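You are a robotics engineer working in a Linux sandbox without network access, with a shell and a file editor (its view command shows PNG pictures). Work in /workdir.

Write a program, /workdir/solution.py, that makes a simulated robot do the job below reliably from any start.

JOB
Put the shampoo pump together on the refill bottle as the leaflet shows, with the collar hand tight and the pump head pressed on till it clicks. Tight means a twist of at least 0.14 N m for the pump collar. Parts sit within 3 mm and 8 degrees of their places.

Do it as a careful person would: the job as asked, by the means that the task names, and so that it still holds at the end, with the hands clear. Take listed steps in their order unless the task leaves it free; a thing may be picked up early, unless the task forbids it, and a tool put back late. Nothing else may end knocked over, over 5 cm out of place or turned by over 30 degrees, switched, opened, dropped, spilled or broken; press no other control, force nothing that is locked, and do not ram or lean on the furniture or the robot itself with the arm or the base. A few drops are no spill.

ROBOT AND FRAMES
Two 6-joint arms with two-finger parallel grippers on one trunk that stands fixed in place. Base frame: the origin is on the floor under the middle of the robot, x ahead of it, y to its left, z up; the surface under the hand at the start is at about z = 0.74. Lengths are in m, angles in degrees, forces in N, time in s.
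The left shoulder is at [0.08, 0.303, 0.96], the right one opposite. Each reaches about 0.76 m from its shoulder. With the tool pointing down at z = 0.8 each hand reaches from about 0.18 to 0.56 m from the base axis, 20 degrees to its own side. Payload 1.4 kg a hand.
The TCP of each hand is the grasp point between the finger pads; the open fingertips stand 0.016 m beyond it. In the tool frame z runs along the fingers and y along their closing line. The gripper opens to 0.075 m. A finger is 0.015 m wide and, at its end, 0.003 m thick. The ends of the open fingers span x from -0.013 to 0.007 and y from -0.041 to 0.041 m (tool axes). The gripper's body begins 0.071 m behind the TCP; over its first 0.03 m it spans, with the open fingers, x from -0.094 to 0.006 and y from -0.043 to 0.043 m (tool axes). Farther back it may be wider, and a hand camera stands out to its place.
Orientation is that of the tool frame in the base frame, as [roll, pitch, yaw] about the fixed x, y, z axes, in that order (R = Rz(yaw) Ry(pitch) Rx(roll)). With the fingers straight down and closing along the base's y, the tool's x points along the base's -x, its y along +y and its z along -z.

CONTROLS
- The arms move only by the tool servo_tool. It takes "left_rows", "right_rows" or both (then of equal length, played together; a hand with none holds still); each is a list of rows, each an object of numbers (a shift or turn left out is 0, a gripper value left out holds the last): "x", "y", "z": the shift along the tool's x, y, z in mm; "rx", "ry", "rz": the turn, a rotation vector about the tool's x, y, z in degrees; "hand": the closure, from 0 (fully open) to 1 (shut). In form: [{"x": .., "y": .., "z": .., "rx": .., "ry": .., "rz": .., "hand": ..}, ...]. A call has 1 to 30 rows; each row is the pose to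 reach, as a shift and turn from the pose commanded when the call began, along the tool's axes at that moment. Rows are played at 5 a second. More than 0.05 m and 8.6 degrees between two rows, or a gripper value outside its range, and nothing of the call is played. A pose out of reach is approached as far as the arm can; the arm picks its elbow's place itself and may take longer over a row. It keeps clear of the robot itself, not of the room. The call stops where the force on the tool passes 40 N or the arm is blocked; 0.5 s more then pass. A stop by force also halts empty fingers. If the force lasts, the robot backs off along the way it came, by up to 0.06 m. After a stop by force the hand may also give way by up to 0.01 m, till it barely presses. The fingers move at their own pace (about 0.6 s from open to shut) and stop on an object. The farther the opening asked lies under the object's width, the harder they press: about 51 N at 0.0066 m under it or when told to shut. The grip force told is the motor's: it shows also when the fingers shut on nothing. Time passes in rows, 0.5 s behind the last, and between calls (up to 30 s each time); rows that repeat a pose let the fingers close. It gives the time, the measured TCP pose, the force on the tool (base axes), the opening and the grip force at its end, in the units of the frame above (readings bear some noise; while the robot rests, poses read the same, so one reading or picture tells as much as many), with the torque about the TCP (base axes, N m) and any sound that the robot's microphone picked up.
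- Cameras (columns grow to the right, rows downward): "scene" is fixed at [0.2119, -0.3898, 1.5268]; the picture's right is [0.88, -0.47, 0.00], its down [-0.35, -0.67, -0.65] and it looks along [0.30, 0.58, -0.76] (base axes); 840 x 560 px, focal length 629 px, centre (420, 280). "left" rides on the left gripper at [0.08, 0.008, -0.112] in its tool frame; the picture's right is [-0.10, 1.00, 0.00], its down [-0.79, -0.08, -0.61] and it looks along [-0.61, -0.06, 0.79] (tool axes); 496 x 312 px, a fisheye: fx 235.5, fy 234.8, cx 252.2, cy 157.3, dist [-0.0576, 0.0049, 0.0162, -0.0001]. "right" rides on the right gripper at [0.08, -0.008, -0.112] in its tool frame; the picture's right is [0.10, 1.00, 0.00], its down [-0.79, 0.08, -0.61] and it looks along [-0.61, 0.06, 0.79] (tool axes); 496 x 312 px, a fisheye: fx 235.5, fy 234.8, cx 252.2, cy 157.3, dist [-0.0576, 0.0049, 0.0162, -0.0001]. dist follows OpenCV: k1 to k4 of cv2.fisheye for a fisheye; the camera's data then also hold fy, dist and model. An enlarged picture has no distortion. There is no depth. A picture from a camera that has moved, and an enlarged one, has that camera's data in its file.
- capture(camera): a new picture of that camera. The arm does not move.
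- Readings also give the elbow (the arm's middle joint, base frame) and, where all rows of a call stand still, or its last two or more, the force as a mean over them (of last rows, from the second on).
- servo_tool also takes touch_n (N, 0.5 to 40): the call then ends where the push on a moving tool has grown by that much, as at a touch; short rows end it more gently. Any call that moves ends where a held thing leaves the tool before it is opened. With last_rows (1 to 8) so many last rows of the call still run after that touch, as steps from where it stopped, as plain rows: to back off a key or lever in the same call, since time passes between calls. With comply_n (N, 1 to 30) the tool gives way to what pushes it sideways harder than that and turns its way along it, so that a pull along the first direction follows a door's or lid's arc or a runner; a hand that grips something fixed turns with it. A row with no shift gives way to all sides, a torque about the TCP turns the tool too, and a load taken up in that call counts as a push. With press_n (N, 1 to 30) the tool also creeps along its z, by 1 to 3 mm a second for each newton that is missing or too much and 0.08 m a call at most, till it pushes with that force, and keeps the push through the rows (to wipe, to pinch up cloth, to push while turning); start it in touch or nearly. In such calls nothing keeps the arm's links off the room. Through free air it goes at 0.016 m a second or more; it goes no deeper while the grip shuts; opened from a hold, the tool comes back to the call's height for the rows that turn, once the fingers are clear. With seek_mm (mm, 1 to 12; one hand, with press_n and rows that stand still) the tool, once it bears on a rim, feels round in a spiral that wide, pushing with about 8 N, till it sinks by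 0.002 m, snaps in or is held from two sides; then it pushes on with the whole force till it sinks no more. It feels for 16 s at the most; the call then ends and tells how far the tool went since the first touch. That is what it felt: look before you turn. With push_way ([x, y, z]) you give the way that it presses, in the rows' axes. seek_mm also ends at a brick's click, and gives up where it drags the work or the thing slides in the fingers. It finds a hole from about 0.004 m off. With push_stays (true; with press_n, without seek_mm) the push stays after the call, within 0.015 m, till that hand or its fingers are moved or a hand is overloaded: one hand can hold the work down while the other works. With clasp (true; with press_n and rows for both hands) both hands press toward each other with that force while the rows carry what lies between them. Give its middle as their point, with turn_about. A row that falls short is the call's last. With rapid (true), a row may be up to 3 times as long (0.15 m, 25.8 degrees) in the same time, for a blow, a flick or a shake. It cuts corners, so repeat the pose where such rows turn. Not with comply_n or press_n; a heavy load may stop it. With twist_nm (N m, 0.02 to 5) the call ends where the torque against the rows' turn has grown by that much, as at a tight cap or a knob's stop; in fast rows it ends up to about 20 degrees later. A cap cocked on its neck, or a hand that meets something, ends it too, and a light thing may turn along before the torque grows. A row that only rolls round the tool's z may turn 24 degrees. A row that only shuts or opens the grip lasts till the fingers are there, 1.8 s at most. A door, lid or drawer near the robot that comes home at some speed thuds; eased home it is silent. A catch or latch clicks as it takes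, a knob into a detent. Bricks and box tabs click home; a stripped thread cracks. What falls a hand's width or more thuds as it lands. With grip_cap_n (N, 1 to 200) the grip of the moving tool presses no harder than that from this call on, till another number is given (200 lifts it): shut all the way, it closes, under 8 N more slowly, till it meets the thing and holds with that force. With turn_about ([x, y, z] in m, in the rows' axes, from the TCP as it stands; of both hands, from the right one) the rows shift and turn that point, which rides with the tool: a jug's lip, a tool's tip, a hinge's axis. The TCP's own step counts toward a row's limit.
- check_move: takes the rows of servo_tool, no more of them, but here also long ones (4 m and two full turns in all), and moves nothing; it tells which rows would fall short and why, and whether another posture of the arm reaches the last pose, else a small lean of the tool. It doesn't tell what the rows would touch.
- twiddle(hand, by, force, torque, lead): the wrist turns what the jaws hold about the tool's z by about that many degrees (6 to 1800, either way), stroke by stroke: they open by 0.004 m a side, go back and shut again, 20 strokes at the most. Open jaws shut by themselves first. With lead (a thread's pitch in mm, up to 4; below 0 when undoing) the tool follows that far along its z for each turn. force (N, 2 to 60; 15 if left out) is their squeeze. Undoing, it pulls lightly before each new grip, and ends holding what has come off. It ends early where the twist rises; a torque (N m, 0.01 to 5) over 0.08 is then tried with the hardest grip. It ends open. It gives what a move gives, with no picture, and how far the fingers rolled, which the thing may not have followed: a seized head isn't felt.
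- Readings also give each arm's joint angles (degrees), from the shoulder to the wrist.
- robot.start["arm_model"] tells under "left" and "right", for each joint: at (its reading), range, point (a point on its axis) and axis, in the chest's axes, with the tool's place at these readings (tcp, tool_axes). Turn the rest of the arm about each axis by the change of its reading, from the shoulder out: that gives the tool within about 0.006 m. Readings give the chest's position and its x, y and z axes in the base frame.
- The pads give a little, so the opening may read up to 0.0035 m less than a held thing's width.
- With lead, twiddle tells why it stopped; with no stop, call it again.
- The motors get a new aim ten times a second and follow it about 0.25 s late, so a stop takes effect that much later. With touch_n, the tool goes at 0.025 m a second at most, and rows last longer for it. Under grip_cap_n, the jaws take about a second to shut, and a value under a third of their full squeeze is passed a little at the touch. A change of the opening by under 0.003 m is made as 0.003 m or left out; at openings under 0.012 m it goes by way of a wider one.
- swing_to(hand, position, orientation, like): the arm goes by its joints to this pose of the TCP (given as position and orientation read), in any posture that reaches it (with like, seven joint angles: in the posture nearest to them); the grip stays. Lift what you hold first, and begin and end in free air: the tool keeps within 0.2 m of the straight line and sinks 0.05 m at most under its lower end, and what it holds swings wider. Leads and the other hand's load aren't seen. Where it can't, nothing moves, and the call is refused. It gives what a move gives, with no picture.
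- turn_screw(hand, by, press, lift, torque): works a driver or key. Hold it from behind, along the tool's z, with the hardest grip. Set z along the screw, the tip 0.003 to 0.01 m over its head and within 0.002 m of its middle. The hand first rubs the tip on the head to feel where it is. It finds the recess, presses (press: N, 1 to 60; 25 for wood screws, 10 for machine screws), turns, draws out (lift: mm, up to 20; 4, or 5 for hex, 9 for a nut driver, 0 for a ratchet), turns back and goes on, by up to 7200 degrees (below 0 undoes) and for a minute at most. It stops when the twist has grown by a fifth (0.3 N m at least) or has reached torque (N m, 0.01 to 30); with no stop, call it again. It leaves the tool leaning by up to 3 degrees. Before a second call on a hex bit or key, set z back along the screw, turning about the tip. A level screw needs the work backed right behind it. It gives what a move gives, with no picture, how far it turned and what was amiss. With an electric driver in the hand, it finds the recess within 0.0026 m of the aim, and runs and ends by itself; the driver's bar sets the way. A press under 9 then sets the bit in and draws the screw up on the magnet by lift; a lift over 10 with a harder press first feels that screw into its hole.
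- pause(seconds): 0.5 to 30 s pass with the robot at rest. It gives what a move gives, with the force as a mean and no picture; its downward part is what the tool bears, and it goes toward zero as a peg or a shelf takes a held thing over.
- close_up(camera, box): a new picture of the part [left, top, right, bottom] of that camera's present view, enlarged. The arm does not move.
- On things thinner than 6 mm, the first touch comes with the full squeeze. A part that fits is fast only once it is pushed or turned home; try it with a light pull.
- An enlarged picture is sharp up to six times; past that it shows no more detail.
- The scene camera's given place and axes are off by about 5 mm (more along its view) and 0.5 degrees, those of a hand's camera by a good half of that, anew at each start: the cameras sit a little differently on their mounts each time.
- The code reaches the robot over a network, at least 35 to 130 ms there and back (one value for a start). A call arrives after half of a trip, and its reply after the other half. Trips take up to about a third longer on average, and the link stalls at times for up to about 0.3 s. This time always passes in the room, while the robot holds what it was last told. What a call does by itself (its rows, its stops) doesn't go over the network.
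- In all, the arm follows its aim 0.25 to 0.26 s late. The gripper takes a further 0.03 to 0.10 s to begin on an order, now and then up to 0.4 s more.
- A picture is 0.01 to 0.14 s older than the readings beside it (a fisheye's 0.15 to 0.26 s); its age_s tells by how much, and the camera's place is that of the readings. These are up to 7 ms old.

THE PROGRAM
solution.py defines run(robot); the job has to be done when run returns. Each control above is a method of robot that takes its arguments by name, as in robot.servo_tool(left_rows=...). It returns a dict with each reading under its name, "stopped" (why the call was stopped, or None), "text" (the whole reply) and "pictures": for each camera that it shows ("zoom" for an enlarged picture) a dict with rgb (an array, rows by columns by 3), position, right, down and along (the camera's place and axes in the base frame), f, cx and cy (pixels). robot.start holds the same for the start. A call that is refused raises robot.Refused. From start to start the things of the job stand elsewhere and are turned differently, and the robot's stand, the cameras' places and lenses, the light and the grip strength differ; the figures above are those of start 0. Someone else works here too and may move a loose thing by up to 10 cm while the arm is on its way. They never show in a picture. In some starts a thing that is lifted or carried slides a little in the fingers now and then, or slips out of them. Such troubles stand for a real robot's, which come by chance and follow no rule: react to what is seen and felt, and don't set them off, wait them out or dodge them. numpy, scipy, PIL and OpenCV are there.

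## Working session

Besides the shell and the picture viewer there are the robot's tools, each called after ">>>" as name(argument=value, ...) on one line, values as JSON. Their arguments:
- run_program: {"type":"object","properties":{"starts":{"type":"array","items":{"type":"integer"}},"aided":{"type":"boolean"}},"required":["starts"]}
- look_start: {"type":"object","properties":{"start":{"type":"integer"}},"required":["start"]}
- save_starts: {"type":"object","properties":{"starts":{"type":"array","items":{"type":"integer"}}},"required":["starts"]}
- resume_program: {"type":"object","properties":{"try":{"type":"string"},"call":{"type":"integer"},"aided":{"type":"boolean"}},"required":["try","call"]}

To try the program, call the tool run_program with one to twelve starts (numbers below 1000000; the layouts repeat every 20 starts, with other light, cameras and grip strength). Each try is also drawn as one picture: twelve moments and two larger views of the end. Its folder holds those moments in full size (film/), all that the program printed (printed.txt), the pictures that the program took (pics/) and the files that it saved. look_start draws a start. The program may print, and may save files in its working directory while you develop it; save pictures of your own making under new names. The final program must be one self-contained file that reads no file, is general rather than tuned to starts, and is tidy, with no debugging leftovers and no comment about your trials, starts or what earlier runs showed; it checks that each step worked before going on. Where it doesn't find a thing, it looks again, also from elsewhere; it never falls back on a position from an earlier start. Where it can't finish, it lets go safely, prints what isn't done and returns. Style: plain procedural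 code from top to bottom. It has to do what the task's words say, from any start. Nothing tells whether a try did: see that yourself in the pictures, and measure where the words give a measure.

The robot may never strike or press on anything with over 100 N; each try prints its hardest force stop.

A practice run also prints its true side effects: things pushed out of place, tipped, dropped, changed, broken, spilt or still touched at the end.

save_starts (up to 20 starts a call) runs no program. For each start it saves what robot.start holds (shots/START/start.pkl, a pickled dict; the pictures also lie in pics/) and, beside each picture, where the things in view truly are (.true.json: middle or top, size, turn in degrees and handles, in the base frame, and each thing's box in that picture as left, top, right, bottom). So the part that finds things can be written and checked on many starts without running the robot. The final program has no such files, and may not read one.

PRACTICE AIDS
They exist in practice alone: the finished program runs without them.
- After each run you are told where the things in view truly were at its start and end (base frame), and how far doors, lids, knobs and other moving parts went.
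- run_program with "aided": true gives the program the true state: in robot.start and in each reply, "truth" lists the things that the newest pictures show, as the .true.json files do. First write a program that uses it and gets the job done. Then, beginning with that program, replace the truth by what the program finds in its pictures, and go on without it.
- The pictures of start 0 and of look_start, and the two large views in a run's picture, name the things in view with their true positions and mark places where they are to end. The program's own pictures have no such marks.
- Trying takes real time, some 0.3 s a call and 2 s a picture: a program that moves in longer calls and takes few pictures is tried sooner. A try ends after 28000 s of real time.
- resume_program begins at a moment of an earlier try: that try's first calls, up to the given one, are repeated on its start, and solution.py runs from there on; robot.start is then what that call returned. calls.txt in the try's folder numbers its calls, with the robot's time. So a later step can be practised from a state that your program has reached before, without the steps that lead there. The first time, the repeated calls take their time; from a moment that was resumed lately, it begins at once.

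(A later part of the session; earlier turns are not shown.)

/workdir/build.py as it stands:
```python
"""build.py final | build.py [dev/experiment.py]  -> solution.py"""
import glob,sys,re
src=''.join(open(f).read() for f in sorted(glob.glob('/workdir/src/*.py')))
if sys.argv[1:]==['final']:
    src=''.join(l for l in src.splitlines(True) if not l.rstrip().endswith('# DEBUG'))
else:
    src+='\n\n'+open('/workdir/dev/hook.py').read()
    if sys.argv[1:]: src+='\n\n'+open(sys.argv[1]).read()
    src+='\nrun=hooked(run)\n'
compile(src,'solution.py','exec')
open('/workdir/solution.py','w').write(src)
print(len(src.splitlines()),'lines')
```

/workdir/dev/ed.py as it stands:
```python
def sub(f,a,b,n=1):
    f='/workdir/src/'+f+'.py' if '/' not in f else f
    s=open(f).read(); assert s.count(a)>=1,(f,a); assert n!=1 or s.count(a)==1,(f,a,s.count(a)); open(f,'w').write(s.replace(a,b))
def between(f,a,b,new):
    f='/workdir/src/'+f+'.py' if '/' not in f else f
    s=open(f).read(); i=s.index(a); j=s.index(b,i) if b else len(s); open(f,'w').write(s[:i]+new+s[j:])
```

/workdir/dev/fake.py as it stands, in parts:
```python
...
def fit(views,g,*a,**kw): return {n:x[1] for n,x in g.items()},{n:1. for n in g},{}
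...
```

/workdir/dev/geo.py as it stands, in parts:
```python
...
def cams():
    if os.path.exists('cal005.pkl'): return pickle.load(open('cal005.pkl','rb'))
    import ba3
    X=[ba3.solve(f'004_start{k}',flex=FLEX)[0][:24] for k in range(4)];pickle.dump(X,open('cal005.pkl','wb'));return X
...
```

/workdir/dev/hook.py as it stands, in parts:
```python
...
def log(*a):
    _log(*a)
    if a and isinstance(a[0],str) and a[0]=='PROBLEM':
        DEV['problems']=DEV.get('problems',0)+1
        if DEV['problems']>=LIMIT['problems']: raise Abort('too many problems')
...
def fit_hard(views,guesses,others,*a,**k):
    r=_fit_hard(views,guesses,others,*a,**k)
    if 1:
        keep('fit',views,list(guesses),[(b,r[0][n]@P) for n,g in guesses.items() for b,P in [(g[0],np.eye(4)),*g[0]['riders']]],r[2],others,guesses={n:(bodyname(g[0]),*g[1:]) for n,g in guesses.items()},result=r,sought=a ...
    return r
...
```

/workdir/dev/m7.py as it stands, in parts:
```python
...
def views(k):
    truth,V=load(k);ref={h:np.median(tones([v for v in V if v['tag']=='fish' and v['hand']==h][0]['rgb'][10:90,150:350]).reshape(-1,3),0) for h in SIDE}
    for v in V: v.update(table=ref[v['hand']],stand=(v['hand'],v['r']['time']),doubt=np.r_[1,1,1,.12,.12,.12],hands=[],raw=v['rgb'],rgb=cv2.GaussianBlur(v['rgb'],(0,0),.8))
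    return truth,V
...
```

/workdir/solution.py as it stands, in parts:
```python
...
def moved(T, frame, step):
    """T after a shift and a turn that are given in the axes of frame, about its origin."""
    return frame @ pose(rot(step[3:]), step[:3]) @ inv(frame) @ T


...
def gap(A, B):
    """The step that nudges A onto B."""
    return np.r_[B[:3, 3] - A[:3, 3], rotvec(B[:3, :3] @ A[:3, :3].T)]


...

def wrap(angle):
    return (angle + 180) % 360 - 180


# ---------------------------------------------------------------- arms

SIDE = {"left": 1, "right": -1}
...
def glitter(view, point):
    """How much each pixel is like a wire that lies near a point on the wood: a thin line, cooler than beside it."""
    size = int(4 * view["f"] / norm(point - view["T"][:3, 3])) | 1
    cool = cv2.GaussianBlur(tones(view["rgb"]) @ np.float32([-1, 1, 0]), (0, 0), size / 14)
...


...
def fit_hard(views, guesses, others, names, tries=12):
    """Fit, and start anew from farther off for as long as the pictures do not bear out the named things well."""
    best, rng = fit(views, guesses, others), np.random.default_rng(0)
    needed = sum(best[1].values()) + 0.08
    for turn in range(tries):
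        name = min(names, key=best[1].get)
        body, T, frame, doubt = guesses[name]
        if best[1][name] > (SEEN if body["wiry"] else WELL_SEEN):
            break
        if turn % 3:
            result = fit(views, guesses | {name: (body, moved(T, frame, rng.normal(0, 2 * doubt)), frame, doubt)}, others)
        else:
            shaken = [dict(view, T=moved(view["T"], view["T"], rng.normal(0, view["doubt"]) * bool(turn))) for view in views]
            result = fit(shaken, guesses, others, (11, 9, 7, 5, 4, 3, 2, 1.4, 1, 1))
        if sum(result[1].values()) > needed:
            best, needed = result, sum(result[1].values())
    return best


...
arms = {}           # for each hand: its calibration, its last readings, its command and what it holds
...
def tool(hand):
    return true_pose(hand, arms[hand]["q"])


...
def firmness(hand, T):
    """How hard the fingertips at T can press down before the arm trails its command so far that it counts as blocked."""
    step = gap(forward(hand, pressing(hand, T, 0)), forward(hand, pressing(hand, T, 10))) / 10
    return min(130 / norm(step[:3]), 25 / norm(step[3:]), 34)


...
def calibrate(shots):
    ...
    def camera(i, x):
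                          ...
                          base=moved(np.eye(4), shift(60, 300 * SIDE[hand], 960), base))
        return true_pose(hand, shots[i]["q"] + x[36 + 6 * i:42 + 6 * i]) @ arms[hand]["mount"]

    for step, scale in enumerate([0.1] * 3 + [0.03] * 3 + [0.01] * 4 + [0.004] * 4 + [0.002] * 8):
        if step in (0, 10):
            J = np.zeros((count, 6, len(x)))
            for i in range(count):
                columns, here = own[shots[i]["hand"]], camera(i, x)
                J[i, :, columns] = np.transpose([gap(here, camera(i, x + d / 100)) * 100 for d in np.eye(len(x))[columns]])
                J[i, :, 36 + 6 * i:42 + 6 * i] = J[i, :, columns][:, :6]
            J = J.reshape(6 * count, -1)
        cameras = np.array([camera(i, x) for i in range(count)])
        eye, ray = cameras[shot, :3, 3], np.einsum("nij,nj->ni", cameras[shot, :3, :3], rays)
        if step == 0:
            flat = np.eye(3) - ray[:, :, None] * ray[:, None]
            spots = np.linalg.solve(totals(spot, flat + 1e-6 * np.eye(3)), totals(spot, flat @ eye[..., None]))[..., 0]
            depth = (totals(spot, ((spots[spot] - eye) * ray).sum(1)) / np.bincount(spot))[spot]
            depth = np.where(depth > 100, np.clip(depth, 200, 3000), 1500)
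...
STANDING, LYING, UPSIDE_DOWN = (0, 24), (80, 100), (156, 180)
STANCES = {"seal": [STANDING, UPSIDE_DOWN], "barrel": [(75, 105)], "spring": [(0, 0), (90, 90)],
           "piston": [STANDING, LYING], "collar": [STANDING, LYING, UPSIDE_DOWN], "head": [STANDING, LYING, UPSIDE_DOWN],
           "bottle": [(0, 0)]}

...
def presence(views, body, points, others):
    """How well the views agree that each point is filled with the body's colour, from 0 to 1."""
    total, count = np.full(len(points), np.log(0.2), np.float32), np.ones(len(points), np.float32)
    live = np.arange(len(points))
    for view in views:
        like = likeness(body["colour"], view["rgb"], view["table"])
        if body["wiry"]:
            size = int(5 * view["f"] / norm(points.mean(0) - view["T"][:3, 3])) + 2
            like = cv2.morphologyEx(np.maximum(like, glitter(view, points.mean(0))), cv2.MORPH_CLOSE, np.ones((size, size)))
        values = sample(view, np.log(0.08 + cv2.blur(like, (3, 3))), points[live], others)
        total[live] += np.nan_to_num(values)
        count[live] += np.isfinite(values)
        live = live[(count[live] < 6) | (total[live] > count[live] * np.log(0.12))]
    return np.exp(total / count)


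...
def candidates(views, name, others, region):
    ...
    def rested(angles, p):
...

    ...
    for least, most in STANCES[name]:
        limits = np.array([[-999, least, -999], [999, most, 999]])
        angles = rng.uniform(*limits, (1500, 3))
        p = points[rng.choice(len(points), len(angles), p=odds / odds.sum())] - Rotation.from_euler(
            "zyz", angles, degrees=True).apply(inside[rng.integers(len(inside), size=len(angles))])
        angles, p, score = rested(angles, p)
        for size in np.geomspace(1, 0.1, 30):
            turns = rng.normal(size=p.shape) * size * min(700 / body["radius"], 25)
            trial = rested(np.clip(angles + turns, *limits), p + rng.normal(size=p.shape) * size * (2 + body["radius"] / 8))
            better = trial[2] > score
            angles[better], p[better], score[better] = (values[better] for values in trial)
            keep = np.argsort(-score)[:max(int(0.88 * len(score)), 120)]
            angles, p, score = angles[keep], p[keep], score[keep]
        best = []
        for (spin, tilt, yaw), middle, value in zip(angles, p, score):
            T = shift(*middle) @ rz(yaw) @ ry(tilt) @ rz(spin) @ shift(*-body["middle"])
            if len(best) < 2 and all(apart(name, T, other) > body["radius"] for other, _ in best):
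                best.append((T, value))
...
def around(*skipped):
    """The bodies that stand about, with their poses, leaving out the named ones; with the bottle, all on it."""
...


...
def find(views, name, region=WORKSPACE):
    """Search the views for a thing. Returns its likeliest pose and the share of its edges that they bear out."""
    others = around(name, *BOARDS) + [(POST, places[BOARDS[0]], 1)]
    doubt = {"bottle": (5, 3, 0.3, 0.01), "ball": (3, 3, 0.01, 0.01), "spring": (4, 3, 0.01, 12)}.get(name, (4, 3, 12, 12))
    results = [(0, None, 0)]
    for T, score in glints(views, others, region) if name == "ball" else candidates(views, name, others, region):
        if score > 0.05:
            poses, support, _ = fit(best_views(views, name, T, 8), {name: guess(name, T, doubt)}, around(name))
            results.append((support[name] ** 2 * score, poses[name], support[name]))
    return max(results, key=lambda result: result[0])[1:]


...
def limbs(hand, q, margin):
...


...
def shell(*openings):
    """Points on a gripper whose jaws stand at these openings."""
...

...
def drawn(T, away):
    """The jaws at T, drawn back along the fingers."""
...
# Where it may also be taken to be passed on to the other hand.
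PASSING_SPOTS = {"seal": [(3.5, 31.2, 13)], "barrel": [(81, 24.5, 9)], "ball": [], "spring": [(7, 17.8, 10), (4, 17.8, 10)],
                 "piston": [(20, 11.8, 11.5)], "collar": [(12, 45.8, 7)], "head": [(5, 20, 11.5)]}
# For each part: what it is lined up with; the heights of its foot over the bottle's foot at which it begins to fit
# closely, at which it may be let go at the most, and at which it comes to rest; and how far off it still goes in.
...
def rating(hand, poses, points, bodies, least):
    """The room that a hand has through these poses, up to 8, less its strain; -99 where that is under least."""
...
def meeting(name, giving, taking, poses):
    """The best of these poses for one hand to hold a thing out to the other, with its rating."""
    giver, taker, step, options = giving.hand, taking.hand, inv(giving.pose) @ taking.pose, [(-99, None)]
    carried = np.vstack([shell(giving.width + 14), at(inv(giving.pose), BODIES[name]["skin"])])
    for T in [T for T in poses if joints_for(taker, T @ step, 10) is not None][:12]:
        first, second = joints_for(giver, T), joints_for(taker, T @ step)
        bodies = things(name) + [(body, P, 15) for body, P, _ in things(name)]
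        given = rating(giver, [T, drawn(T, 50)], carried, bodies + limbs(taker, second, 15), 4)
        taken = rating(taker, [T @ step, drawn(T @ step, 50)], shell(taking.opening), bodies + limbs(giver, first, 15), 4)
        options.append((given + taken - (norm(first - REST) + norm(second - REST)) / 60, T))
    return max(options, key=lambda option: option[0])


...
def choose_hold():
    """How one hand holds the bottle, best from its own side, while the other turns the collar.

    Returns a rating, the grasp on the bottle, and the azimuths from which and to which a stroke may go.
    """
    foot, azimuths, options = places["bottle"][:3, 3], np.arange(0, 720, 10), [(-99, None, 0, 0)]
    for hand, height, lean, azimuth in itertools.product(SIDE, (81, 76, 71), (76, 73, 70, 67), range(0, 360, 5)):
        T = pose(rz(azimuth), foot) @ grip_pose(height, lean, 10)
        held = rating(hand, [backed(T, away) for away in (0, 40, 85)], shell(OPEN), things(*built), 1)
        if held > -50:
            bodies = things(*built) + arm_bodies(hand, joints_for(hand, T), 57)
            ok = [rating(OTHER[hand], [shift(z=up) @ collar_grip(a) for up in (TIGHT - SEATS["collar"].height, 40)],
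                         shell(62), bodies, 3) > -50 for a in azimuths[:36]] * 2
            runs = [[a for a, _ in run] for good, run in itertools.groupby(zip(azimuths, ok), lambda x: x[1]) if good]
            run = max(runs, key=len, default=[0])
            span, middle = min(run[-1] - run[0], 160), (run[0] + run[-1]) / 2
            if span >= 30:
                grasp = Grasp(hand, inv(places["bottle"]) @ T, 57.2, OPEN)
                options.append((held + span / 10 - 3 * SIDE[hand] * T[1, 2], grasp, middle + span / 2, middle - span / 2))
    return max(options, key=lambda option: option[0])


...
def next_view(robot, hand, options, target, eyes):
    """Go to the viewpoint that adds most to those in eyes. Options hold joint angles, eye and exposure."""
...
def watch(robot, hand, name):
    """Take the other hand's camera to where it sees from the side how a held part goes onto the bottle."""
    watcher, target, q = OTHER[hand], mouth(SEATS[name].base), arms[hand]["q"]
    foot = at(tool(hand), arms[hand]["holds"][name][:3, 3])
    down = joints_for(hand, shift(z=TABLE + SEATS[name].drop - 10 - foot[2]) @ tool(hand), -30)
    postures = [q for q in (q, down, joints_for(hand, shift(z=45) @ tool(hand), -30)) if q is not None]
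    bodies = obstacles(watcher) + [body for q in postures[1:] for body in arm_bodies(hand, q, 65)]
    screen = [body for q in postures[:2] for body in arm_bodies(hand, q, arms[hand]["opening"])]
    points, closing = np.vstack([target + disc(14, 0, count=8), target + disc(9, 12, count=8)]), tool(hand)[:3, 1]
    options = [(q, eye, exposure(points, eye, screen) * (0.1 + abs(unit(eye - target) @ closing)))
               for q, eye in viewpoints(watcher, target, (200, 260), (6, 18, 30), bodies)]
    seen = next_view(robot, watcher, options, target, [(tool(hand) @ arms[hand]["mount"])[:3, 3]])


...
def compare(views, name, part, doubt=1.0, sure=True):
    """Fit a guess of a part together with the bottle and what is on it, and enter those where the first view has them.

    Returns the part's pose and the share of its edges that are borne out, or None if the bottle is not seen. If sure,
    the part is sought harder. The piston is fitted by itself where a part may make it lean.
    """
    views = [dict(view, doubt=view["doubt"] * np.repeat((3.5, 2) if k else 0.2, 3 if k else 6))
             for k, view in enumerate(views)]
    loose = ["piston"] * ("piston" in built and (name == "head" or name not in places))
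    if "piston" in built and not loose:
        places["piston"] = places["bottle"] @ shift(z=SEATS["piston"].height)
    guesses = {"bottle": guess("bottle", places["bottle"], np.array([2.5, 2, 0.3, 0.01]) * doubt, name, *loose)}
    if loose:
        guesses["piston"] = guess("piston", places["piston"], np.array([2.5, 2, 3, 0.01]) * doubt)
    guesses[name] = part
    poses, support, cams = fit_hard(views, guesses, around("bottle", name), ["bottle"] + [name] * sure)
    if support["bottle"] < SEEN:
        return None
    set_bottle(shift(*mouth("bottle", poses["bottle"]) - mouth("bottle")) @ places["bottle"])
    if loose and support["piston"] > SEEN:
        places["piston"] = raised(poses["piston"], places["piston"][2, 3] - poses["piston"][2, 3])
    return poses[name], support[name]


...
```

```bash
cd /workdir; PYTHONPATH=dev python3 - <<'E'
from ed import *
sub('a_base','''

def wrap(angle):
    return (angle + 180) % 360 - 180
''','')
sub('e_fit','''            result = fit(views, guesses | {name: (body, moved(T, frame, rng.normal(0, 2 * doubt)), frame, doubt)}, others)
        else:
            shaken = [dict(view, T=moved(view["T"], view["T"], rng.normal(0, view["doubt"]) * bool(turn))) for view in views]
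''','''            elsewhere = body, moved(T, frame, rng.normal(0, 2 * doubt)), frame, doubt
            result = fit(views, guesses | {name: elsewhere}, others)
        else:
            shaken = [dict(view, T=moved(view["T"], view["T"], rng.normal(0, view["doubt"]) * bool(turn)))
                      for view in views]
''')
sub('f_robot','How hard the fingertips at T can press down before the arm trails its command so far that it counts as blocked.','How hard the fingertips at T can press down before the arm trails so far that it counts as blocked.')
sub('h_calib','''                J[i, :, columns] = np.transpose([gap(here, camera(i, x + d / 100)) * 100 for d in np.eye(len(x))[columns]])
''','''                changes = [gap(here, camera(i, x + d / 100)) * 100 for d in np.eye(len(x))[columns]]
                J[i, :, columns] = np.transpose(changes)
''')
sub('i_find','''           "piston": [STANDING, LYING], "collar": [STANDING, LYING, UPSIDE_DOWN], "head": [STANDING, LYING, UPSIDE_DOWN],
           "bottle": [(0, 0)]}''','''           "piston": [STANDING, LYING], "collar": [STANDING, LYING, UPSIDE_DOWN],
           "head": [STANDING, LYING, UPSIDE_DOWN], "bottle": [(0, 0)]}''')
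sub('i_find','''            like = cv2.morphologyEx(np.maximum(like, glitter(view, points.mean(0))), cv2.MORPH_CLOSE, np.ones((size, size)))
''','''            like = np.maximum(like, glitter(view, points.mean(0)))
            like = cv2.morphologyEx(like, cv2.MORPH_CLOSE, np.ones((size, size)))
''')
sub('i_find','''            trial = rested(np.clip(angles + turns, *limits), p + rng.normal(size=p.shape) * size * (2 + body["radius"] / 8))
''','''            shifts = rng.normal(size=p.shape) * size * (2 + body["radius"] / 8)
            trial = rested(np.clip(angles + turns, *limits), p + shifts)
''')
sub('i_find','''    doubt = {"bottle": (5, 3, 0.3, 0.01), "ball": (3, 3, 0.01, 0.01), "spring": (4, 3, 0.01, 12)}.get(name, (4, 3, 12, 12))
    results = [(0, None, 0)]
''','''    doubts = {"bottle": (5, 3, 0.3, 0.01), "ball": (3, 3, 0.01, 0.01), "spring": (4, 3, 0.01, 12)}
    doubt, results = doubts.get(name, (4, 3, 12, 12)), [(0, None, 0)]
''')
sub('j_plan','''PASSING_SPOTS = {"seal": [(3.5, 31.2, 13)], "barrel": [(81, 24.5, 9)], "ball": [], "spring": [(7, 17.8, 10), (4, 17.8, 10)],
                 "piston": [(20, 11.8, 11.5)], "collar": [(12, 45.8, 7)], "head": [(5, 20, 11.5)]}''','''PASSING_SPOTS = {"seal": [(3.5, 31.2, 13)], "barrel": [(81, 24.5, 9)], "ball": [],
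                 "spring": [(7, 17.8, 10), (4, 17.8, 10)], "piston": [(20, 11.8, 11.5)], "collar": [(12, 45.8, 7)],
                 "head": [(5, 20, 11.5)]}''')
sub('j_plan','''        taken = rating(taker, [T @ step, drawn(T @ step, 50)], shell(taking.opening), bodies + limbs(giver, first, 15), 4)
''','''        taken = rating(taker, [T @ step, drawn(T @ step, 50)], shell(taking.opening),
                       bodies + limbs(giver, first, 15), 4)
''')
sub('j_plan','''                options.append((held + span / 10 - 3 * SIDE[hand] * T[1, 2], grasp, middle + span / 2, middle - span / 2))
''','''                value = held + span / 10 - 3 * SIDE[hand] * T[1, 2]
                options.append((value, grasp, middle + span / 2, middle - span / 2))
''')
sub('l_look','''    seen = next_view(robot, watcher, options, target, [(tool(hand) @ arms[hand]["mount"])[:3, 3]])
    log("watch", seen, len(options)''','''    next_view(robot, watcher, options, target, [(tool(hand) @ arms[hand]["mount"])[:3, 3]])
    log("watch", len(options)''')
sub('l_look','''    poses, support, cams = fit_hard(views, guesses, around("bottle", name), ["bottle"] + [name] * sure)
    log("compare", name, support, *(gap(guesses[n][1], poses[n]) for n in guesses), "cam", *(gap(v["T"], cams[v["stand"]])[:3] for v in views[1:]))  # DEBUG''','''    poses, support, _ = fit_hard(views, guesses, around("bottle", name), ["bottle"] + [name] * sure)
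    log("compare", name, support, *(gap(guesses[n][1], poses[n]) for n in guesses), "cam", *(gap(v["T"], _[v["stand"]])[:3] for v in views[1:]))  # DEBUG''')
E
grep -n "wrap(" -r src dev/hook.py dev/fake.py; python3 build.py final; awk 'length>120{print FILENAME": "FNR": "length": "$0}' solution.py; python3 build.py; cd dev; python3 fake.py 12
```

```text
2381 lines
2531 lines
The pump is assembled.
12 sim 575.7000000000011 calls 382 pics 113 cpu 33.324936172
```

>>> run_program(starts=[64,68,71,72,74,75,77,78,85,89,80,86], aided=true)

```text
start 64: the program ran to its end; ended at 1052 s after 577 calls; force stops 0; side effects: none; picture: runs/018_start64/film.png
truly, at the start (base frame, m): refill bottle middle [0.522, 0.06, 0.801], turned -95.0 degrees; neck seal middle [0.512, 0.2, 0.753], turned 0.0 degrees; pump barrel middle [0.627, 0.23, 0.751], turned -38.0 degrees; valve ball middle [0.48, 0.295, 0.754], turned 83.0 degrees; pump spring middle [0.428, 0.222, 0.755], turned -15.0 degrees; piston middle [0.573, -0.097, 0.773], turned -84.0 degrees; pump collar middle [0.464, -0.197, 0.763], turned 166.0 degrees; pump head middle [0.495, -0.133, 0.76], turned -170.0 degrees; valve board middle [0.515, 0.27, 0.78], turned -90.0 degrees; plunger board middle [0.518, -0.102, 0.748], turned -90.0 degrees
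truly, at the end (base frame, m): refill bottle middle [0.384, -0.003, 0.801], turned -93.0 degrees; neck seal middle [0.385, -0.003, 0.861], turned 147.0 degrees; pump barrel middle [0.384, -0.003, 0.813], turned 4.0 degrees; piston middle [0.385, -0.003, 0.89], turned -120.0 degrees; pump collar middle [0.384, -0.003, 0.866], turned -163.0 degrees; pump head middle [0.384, -0.019, 0.917], turned -93.0 degrees; valve board middle [0.515, 0.27, 0.78], turned -90.0 degrees; plunger board middle [0.518, -0.102, 0.748], turned -90.0 degrees
The pump is assembled.

start 68: the program ran to its end; ended at 879 s after 553 calls; force stops 0; side effects: none; picture: runs/018_start68/film.png
truly, at the start (base frame, m): refill bottle middle [0.516, 0.117, 0.801], turned -96.0 degrees; neck seal middle [0.437, 0.197, 0.746], turned 12.0 degrees; pump barrel middle [0.519, 0.259, 0.759], turned -58.0 degrees; pump spring middle [0.468, 0.276, 0.757], turned -115.0 degrees; piston middle [0.439, -0.15, 0.773], turned -86.0 degrees; pump collar middle [0.572, -0.033, 0.763], turned 179.0 degrees; pump head middle [0.489, -0.193, 0.76], turned -71.0 degrees; valve board middle [0.533, 0.264, 0.78], turned -95.0 degrees; plunger board middle [0.506, -0.109, 0.748], turned -86.0 degrees
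truly, at the end (base frame, m): refill bottle middle [0.39, 0.001, 0.801], turned -93.0 degrees; neck seal middle [0.389, 0.001, 0.861], turned 0.0 degrees; pump barrel middle [0.39, 0.002, 0.813], turned 73.0 degrees; piston middle [0.39, 0.001, 0.89], turned -82.0 degrees; pump collar middle [0.39, 0.001, 0.866], turned -138.0 degrees; pump head middle [0.39, -0.015, 0.917], turned -88.0 degrees; valve board middle [0.533, 0.264, 0.78], turned -95.0 degrees; plunger board middle [0.505, -0.109, 0.748], turned -86.0 degrees
The pump is assembled.

start 71: the program ran to its end; ended at 1119 s after 598 calls; force stops 0; side effects: none; picture: runs/018_start71/film.png
truly, at the start (base frame, m): refill bottle middle [0.518, -0.011, 0.801], turned -87.0 degrees; neck seal middle [0.494, 0.141, 0.753], turned -107.0 degrees; pump barrel middle [0.545, 0.238, 0.759], turned -68.0 degrees; valve ball middle [0.432, 0.314, 0.746], turned 45.0 degrees; pump spring middle [0.442, 0.097, 0.763], turned -74.0 degrees; piston middle [0.471, -0.274, 0.748], turned 174.0 degrees; pump collar middle [0.529, -0.187, 0.766], turned 100.0 degrees; pump head middle [0.58, -0.321, 0.752], turned -150.0 degrees; valve board middle [0.515, 0.17, 0.78], turned -90.0 degrees; plunger board middle [0.512, -0.161, 0.748], turned -96.0 degrees
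truly, at the end (base frame, m): refill bottle middle [0.389, -0.001, 0.801], turned -83.0 degrees; neck seal middle [0.39, -0.001, 0.861], turned 37.0 degrees; pump barrel middle [0.39, -0.001, 0.813], turned 112.0 degrees; valve ball middle [0.39, 0.0, 0.827], turned -102.0 degrees; pump spring middle [0.389, 0.0, 0.85], turned -33.0 degrees; piston middle [0.39, 0.0, 0.89], turned -81.0 degrees; pump collar middle [0.389, -0.001, 0.866], turned 46.0 degrees; pump head middle [0.392, -0.017, 0.917], turned -83.0 degrees; plunger board middle [0.512, -0.161, 0.748], turned -96.0 degrees; valve board middle [0.515, 0.17, 0.78], turned -90.0 degrees
The pump is assembled.

start 72: the program ran to its end; ended at 858 s after 532 calls; force stops 0; side effects: none; picture: runs/018_start72/film.png
truly, at the start (base frame, m): refill bottle middle [0.524, 0.055, 0.801], turned -60.0 degrees; neck seal middle [0.515, 0.157, 0.753], turned -58.0 degrees; pump barrel middle [0.55, 0.302, 0.755], turned 134.0 degrees; pump spring middle [0.595, 0.278, 0.763], turned -175.0 degrees; piston middle [0.599, -0.072, 0.765], turned 58.0 degrees; pump collar middle [0.46, -0.253, 0.762], turned 180.0 degrees; pump head middle [0.513, -0.096, 0.76], turned 22.0 degrees; valve board middle [0.529, 0.215, 0.78], turned -92.0 degrees; plunger board middle [0.506, -0.152, 0.748], turned -87.0 degrees
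truly, at the end (base frame, m): refill bottle middle [0.379, 0.011, 0.801], turned -59.0 degrees; neck seal middle [0.379, 0.01, 0.861], turned 47.0 degrees; pump spring middle [0.379, 0.011, 0.85], turned -165.0 degrees; piston middle [0.379, 0.011, 0.89], turned 46.0 degrees; pump collar middle [0.379, 0.011, 0.866], turned 171.0 degrees; pump head middle [0.387, -0.003, 0.917], turned -59.0 degrees; valve board middle [0.529, 0.215, 0.78], turned -92.0 degrees; plunger board middle [0.506, -0.152, 0.748], turned -87.0 degrees
The pump is assembled.

start 74: the program ran to its end; ended at 1055 s after 624 calls; force stops 0; side effects: none; picture: runs/018_start74/film.png
truly, at the start (base frame, m): refill bottle middle [0.523, -0.063, 0.801], turned -84.0 degrees; neck seal middle [0.456, 0.116, 0.753], turned 83.0 degrees; pump barrel middle [0.592, 0.066, 0.751], turned 142.0 degrees; valve ball middle [0.483, 0.195, 0.754], turned -113.0 degrees; pump spring middle [0.509, 0.238, 0.763], turned -94.0 degrees; piston middle [0.564, -0.204, 0.773], turned 141.0 degrees; pump collar middle [0.511, -0.285, 0.766], turned 98.0 degrees; pump head middle [0.502, -0.2, 0.76], turned 49.0 degrees; plunger board middle [0.521, -0.207, 0.748], turned -81.0 degrees
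truly, at the end (base frame, m): refill bottle middle [0.395, 0.01, 0.801], turned -84.0 degrees; neck seal middle [0.395, 0.011, 0.862], turned -149.0 degrees; pump barrel middle [0.395, 0.011, 0.814], turned -95.0 degrees; valve ball middle [0.395, 0.01, 0.828], turned 161.0 degrees; pump spring middle [0.395, 0.01, 0.85], turned -169.0 degrees; piston middle [0.395, 0.01, 0.89], turned 135.0 degrees; pump collar middle [0.395, 0.01, 0.866], turned -169.0 degrees; pump head middle [0.396, -0.005, 0.918], turned -85.0 degrees; plunger board middle [0.521, -0.207, 0.748], turned -81.0 degrees; valve board middle [0.515, 0.17, 0.78], turned -90.0 degrees
The pump is assembled.

start 75: the program ran to its end; ended at 846 s after 537 calls; force stops 0; side effects: none; picture: runs/018_start75/film.png
truly, at the start (base frame, m): refill bottle middle [0.52, 0.043, 0.801], turned -50.0 degrees; neck seal middle [0.496, 0.143, 0.753], turned -165.0 degrees; pump barrel middle [0.461, 0.208, 0.76], turned -135.0 degrees; valve ball middle [0.418, 0.351, 0.746], turned -56.0 degrees; pump spring middle [0.53, 0.317, 0.755], turned -157.0 degrees; piston middle [0.449, -0.187, 0.773], turned -19.0 degrees; pump collar middle [0.481, -0.104, 0.766], turned 122.0 degrees; pump head middle [0.461, -0.26, 0.751], turned -70.0 degrees; plunger board middle [0.515, -0.155, 0.748], turned -90.0 degrees; valve board middle [0.515, 0.22, 0.78], turned -90.0 degrees
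truly, at the end (base frame, m): refill bottle middle [0.394, 0.001, 0.801], turned -49.0 degrees; neck seal middle [0.394, 0.001, 0.861], turned -59.0 degrees; pump barrel middle [0.394, 0.001, 0.813], turned 104.0 degrees; valve ball middle [0.394, 0.001, 0.827], turned -162.0 degrees; piston middle [0.394, 0.001, 0.89], turned -10.0 degrees; pump collar middle [0.394, 0.001, 0.866], turned 90.0 degrees; pump head middle [0.404, -0.011, 0.917], turned -48.0 degrees; valve board middle [0.515, 0.22, 0.78], turned -90.0 degrees; plunger board middle [0.515, -0.155, 0.748], turned -90.0 degrees
The pump is assembled.

start 77: the program ran to its end; ended at 933 s after 577 calls; force stops 0; side effects: none; picture: runs/018_start77/film.png
truly, at the start (base frame, m): refill bottle middle [0.54, 0.058, 0.801], turned -108.0 degrees; neck seal middle [0.495, 0.142, 0.753], turned 51.0 degrees; pump barrel middle [0.558, 0.312, 0.758], turned 29.0 degrees; valve ball middle [0.391, 0.333, 0.746], turned 123.0 degrees; pump spring middle [0.431, 0.181, 0.755], turned 92.0 degrees; piston middle [0.46, -0.233, 0.773], turned 72.0 degrees; pump collar middle [0.57, -0.079, 0.766], turned -125.0 degrees; pump head middle [0.509, -0.111, 0.76], turned 95.0 degrees; valve board middle [0.523, 0.222, 0.78], turned -86.0 degrees; plunger board middle [0.515, -0.155, 0.748], turned -90.0 degrees
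truly, at the end (base frame, m): refill bottle middle [0.391, -0.001, 0.801], turned -106.0 degrees; neck seal middle [0.391, 0.0, 0.861], turned 148.0 degrees; pump barrel middle [0.391, 0.0, 0.813], turned -170.0 degrees; valve ball middle [0.39, -0.001, 0.827], turned -19.0 degrees; pump spring middle [0.391, 0.0, 0.85], turned 82.0 degrees; piston middle [0.391, 0.0, 0.89], turned 11.0 degrees; pump collar middle [0.391, -0.001, 0.866], turned -155.0 degrees; pump head middle [0.387, -0.015, 0.918], turned -106.0 degrees; valve board middle [0.523, 0.222, 0.78], turned -86.0 degrees; plunger board middle [0.515, -0.155, 0.748], turned -90.0 degrees
The pump is assembled.

start 78: the program ran to its end; ended at 1182 s after 619 calls; force stops 0; side effects: none; picture: runs/018_start78/film.png
truly, at the start (base frame, m): refill bottle middle [0.529, 0.012, 0.801], turned -90.0 degrees; neck seal middle [0.428, 0.159, 0.75], turned -121.0 degrees; pump barrel middle [0.558, 0.237, 0.759], turned -41.0 degrees; valve ball middle [0.503, 0.287, 0.746], turned -92.0 degrees; pump spring middle [0.45, 0.107, 0.763], turned -60.0 degrees; piston middle [0.519, -0.268, 0.773], turned 12.0 degrees; pump collar middle [0.439, -0.203, 0.766], turned 77.0 degrees; pump head middle [0.583, -0.124, 0.752], turned -174.0 degrees; valve board middle [0.515, 0.17, 0.78], turned -90.0 degrees; plunger board middle [0.515, -0.211, 0.748], turned -77.0 degrees
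truly, at the end (base frame, m): refill bottle middle [0.387, 0.002, 0.801], turned -90.0 degrees; neck seal middle [0.386, 0.002, 0.861], turned -119.0 degrees; pump barrel middle [0.387, 0.002, 0.813], turned 75.0 degrees; pump spring middle [0.387, 0.002, 0.85], turned -42.0 degrees; piston middle [0.386, 0.001, 0.89], turned 4.0 degrees; pump collar middle [0.387, 0.002, 0.866], turned 69.0 degrees; pump head middle [0.386, -0.015, 0.917], turned -90.0 degrees; plunger board middle [0.515, -0.211, 0.748], turned -77.0 degrees; valve board middle [0.515, 0.17, 0.78], turned -90.0 degrees
The pump is assembled.

start 85: the program ran to its end; ended at 928 s after 560 calls; force stops 0; side effects: none; picture: runs/018_start85/film.png
truly, at the start (base frame, m): refill bottle middle [0.541, 0.098, 0.801], turned -77.0 degrees; neck seal middle [0.443, 0.235, 0.753], turned -134.0 degrees; pump barrel middle [0.539, 0.262, 0.759], turned -89.0 degrees; valve ball middle [0.457, 0.4, 0.746], turned 128.0 degrees; pump spring middle [0.586, 0.356, 0.763], turned 53.0 degrees; piston middle [0.451, -0.04, 0.773], turned 3.0 degrees; pump collar middle [0.529, -0.19, 0.766], turned -126.0 degrees; pump head middle [0.523, -0.059, 0.76], turned 118.0 degrees; valve board middle [0.518, 0.283, 0.78], turned -90.0 degrees; plunger board middle [0.509, -0.121, 0.748], turned -99.0 degrees
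truly, at the end (base frame, m): refill bottle middle [0.386, -0.004, 0.801], turned -77.0 degrees; pump spring middle [0.386, -0.004, 0.85], turned 81.0 degrees; piston middle [0.387, -0.004, 0.89], turned 14.0 degrees; pump collar middle [0.386, -0.004, 0.866], turned -57.0 degrees; pump head middle [0.39, -0.02, 0.917], turned -76.0 degrees; valve board middle [0.518, 0.283, 0.78], turned -90.0 degrees; plunger board middle [0.509, -0.121, 0.748], turned -99.0 degrees
The pump is assembled.

start 89: the program ran to its end; ended at 908 s after 616 calls; force stops 1, the hardest at 40 N; side effects: none; picture: runs/018_start89/film.png
truly, at the start (base frame, m): refill bottle middle [0.527, -0.042, 0.801], turned -100.0 degrees; neck seal middle [0.537, 0.243, 0.753], turned -133.0 degrees; pump barrel middle [0.495, 0.106, 0.759], turned -152.0 degrees; valve ball middle [0.41, 0.322, 0.746], turned -83.0 degrees; pump spring middle [0.594, 0.258, 0.763], turned -109.0 degrees; piston middle [0.473, -0.282, 0.773], turned -152.0 degrees; pump collar middle [0.571, -0.272, 0.764], turned 81.0 degrees; pump head middle [0.452, -0.131, 0.76], turned 158.0 degrees; plunger board middle [0.501, -0.199, 0.748], turned -82.0 degrees
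truly, at the end (base frame, m): refill bottle middle [0.398, 0.0, 0.801], turned -104.0 degrees; neck seal middle [0.398, 0.001, 0.861], turned 3.0 degrees; pump barrel middle [0.398, 0.0, 0.813], turned 109.0 degrees; valve ball middle [0.399, 0.0, 0.827], turned 118.0 degrees; pump spring middle [0.398, 0.0, 0.85], turned -86.0 degrees; piston middle [0.398, 0.0, 0.89], turned 129.0 degrees; pump collar middle [0.398, 0.0, 0.866], turned 135.0 degrees; pump head middle [0.394, -0.015, 0.919], turned -105.0 degrees; plunger board middle [0.5, -0.199, 0.748], turned -83.0 degrees; valve board middle [0.537, 0.18, 0.78], turned -84.0 degrees
The pump is assembled.

start 80: the program ran to its end; ended at 957 s after 600 calls; force stops 0; side effects: none; picture: runs/018_start80/film.png
truly, at the start (base frame, m): refill bottle middle [0.518, 0.146, 0.801], turned -103.0 degrees; neck seal middle [0.496, 0.26, 0.753], turned 87.0 degrees; pump barrel middle [0.58, 0.337, 0.759], turned -163.0 degrees; pump spring middle [0.511, 0.335, 0.763], turned 21.0 degrees; piston middle [0.471, -0.007, 0.773], turned -134.0 degrees; pump collar middle [0.505, -0.138, 0.766], turned 87.0 degrees; pump head middle [0.441, -0.161, 0.752], turned -112.0 degrees; plunger board middle [0.523, -0.073, 0.748], turned -103.0 degrees
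truly, at the end (base frame, m): refill bottle middle [0.378, -0.012, 0.801], turned -102.0 degrees; pump barrel middle [0.378, -0.011, 0.813], turned 112.0 degrees; piston middle [0.378, -0.011, 0.89], turned -86.0 degrees; pump collar middle [0.378, -0.012, 0.866], turned 58.0 degrees; pump head middle [0.375, -0.027, 0.917], turned -103.0 degrees; valve board middle [0.515, 0.32, 0.78], turned -90.0 degrees; plunger board middle [0.523, -0.073, 0.748], turned -103.0 degrees
The pump is assembled.

start 86: the program ran to its end; ended at 887 s after 592 calls; force stops 0; side effects: none; picture: runs/018_start86/film.png
truly, at the start (base frame, m): refill bottle middle [0.5, 0.042, 0.801], turned -106.0 degrees; neck seal middle [0.556, 0.18, 0.753], turned 109.0 degrees; pump barrel middle [0.566, 0.26, 0.759], turned -58.0 degrees; valve ball middle [0.46, 0.387, 0.746], turned -179.0 degrees; pump spring middle [0.567, 0.311, 0.763], turned -113.0 degrees; piston middle [0.567, -0.247, 0.765], turned 162.0 degrees; pump collar middle [0.427, -0.122, 0.763], turned -6.0 degrees; pump head middle [0.582, -0.082, 0.76], turned -14.0 degrees; plunger board middle [0.515, -0.155, 0.748], turned -90.0 degrees
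truly, at the end (base frame, m): refill bottle middle [0.389, 0.006, 0.801], turned -107.0 degrees; neck seal middle [0.388, 0.006, 0.861], turned 74.0 degrees; pump barrel middle [0.389, 0.006, 0.813], turned 128.0 degrees; valve ball middle [0.389, 0.006, 0.827], turned 39.0 degrees; piston middle [0.389, 0.006, 0.89], turned -169.0 degrees; pump collar middle [0.389, 0.006, 0.866], turned -74.0 degrees; pump head middle [0.385, -0.01, 0.917], turned -106.0 degrees; plunger board middle [0.515, -0.155, 0.748], turned -90.0 degrees; valve board middle [0.552, 0.233, 0.78], turned -83.0 degrees
The pump is assembled.
```

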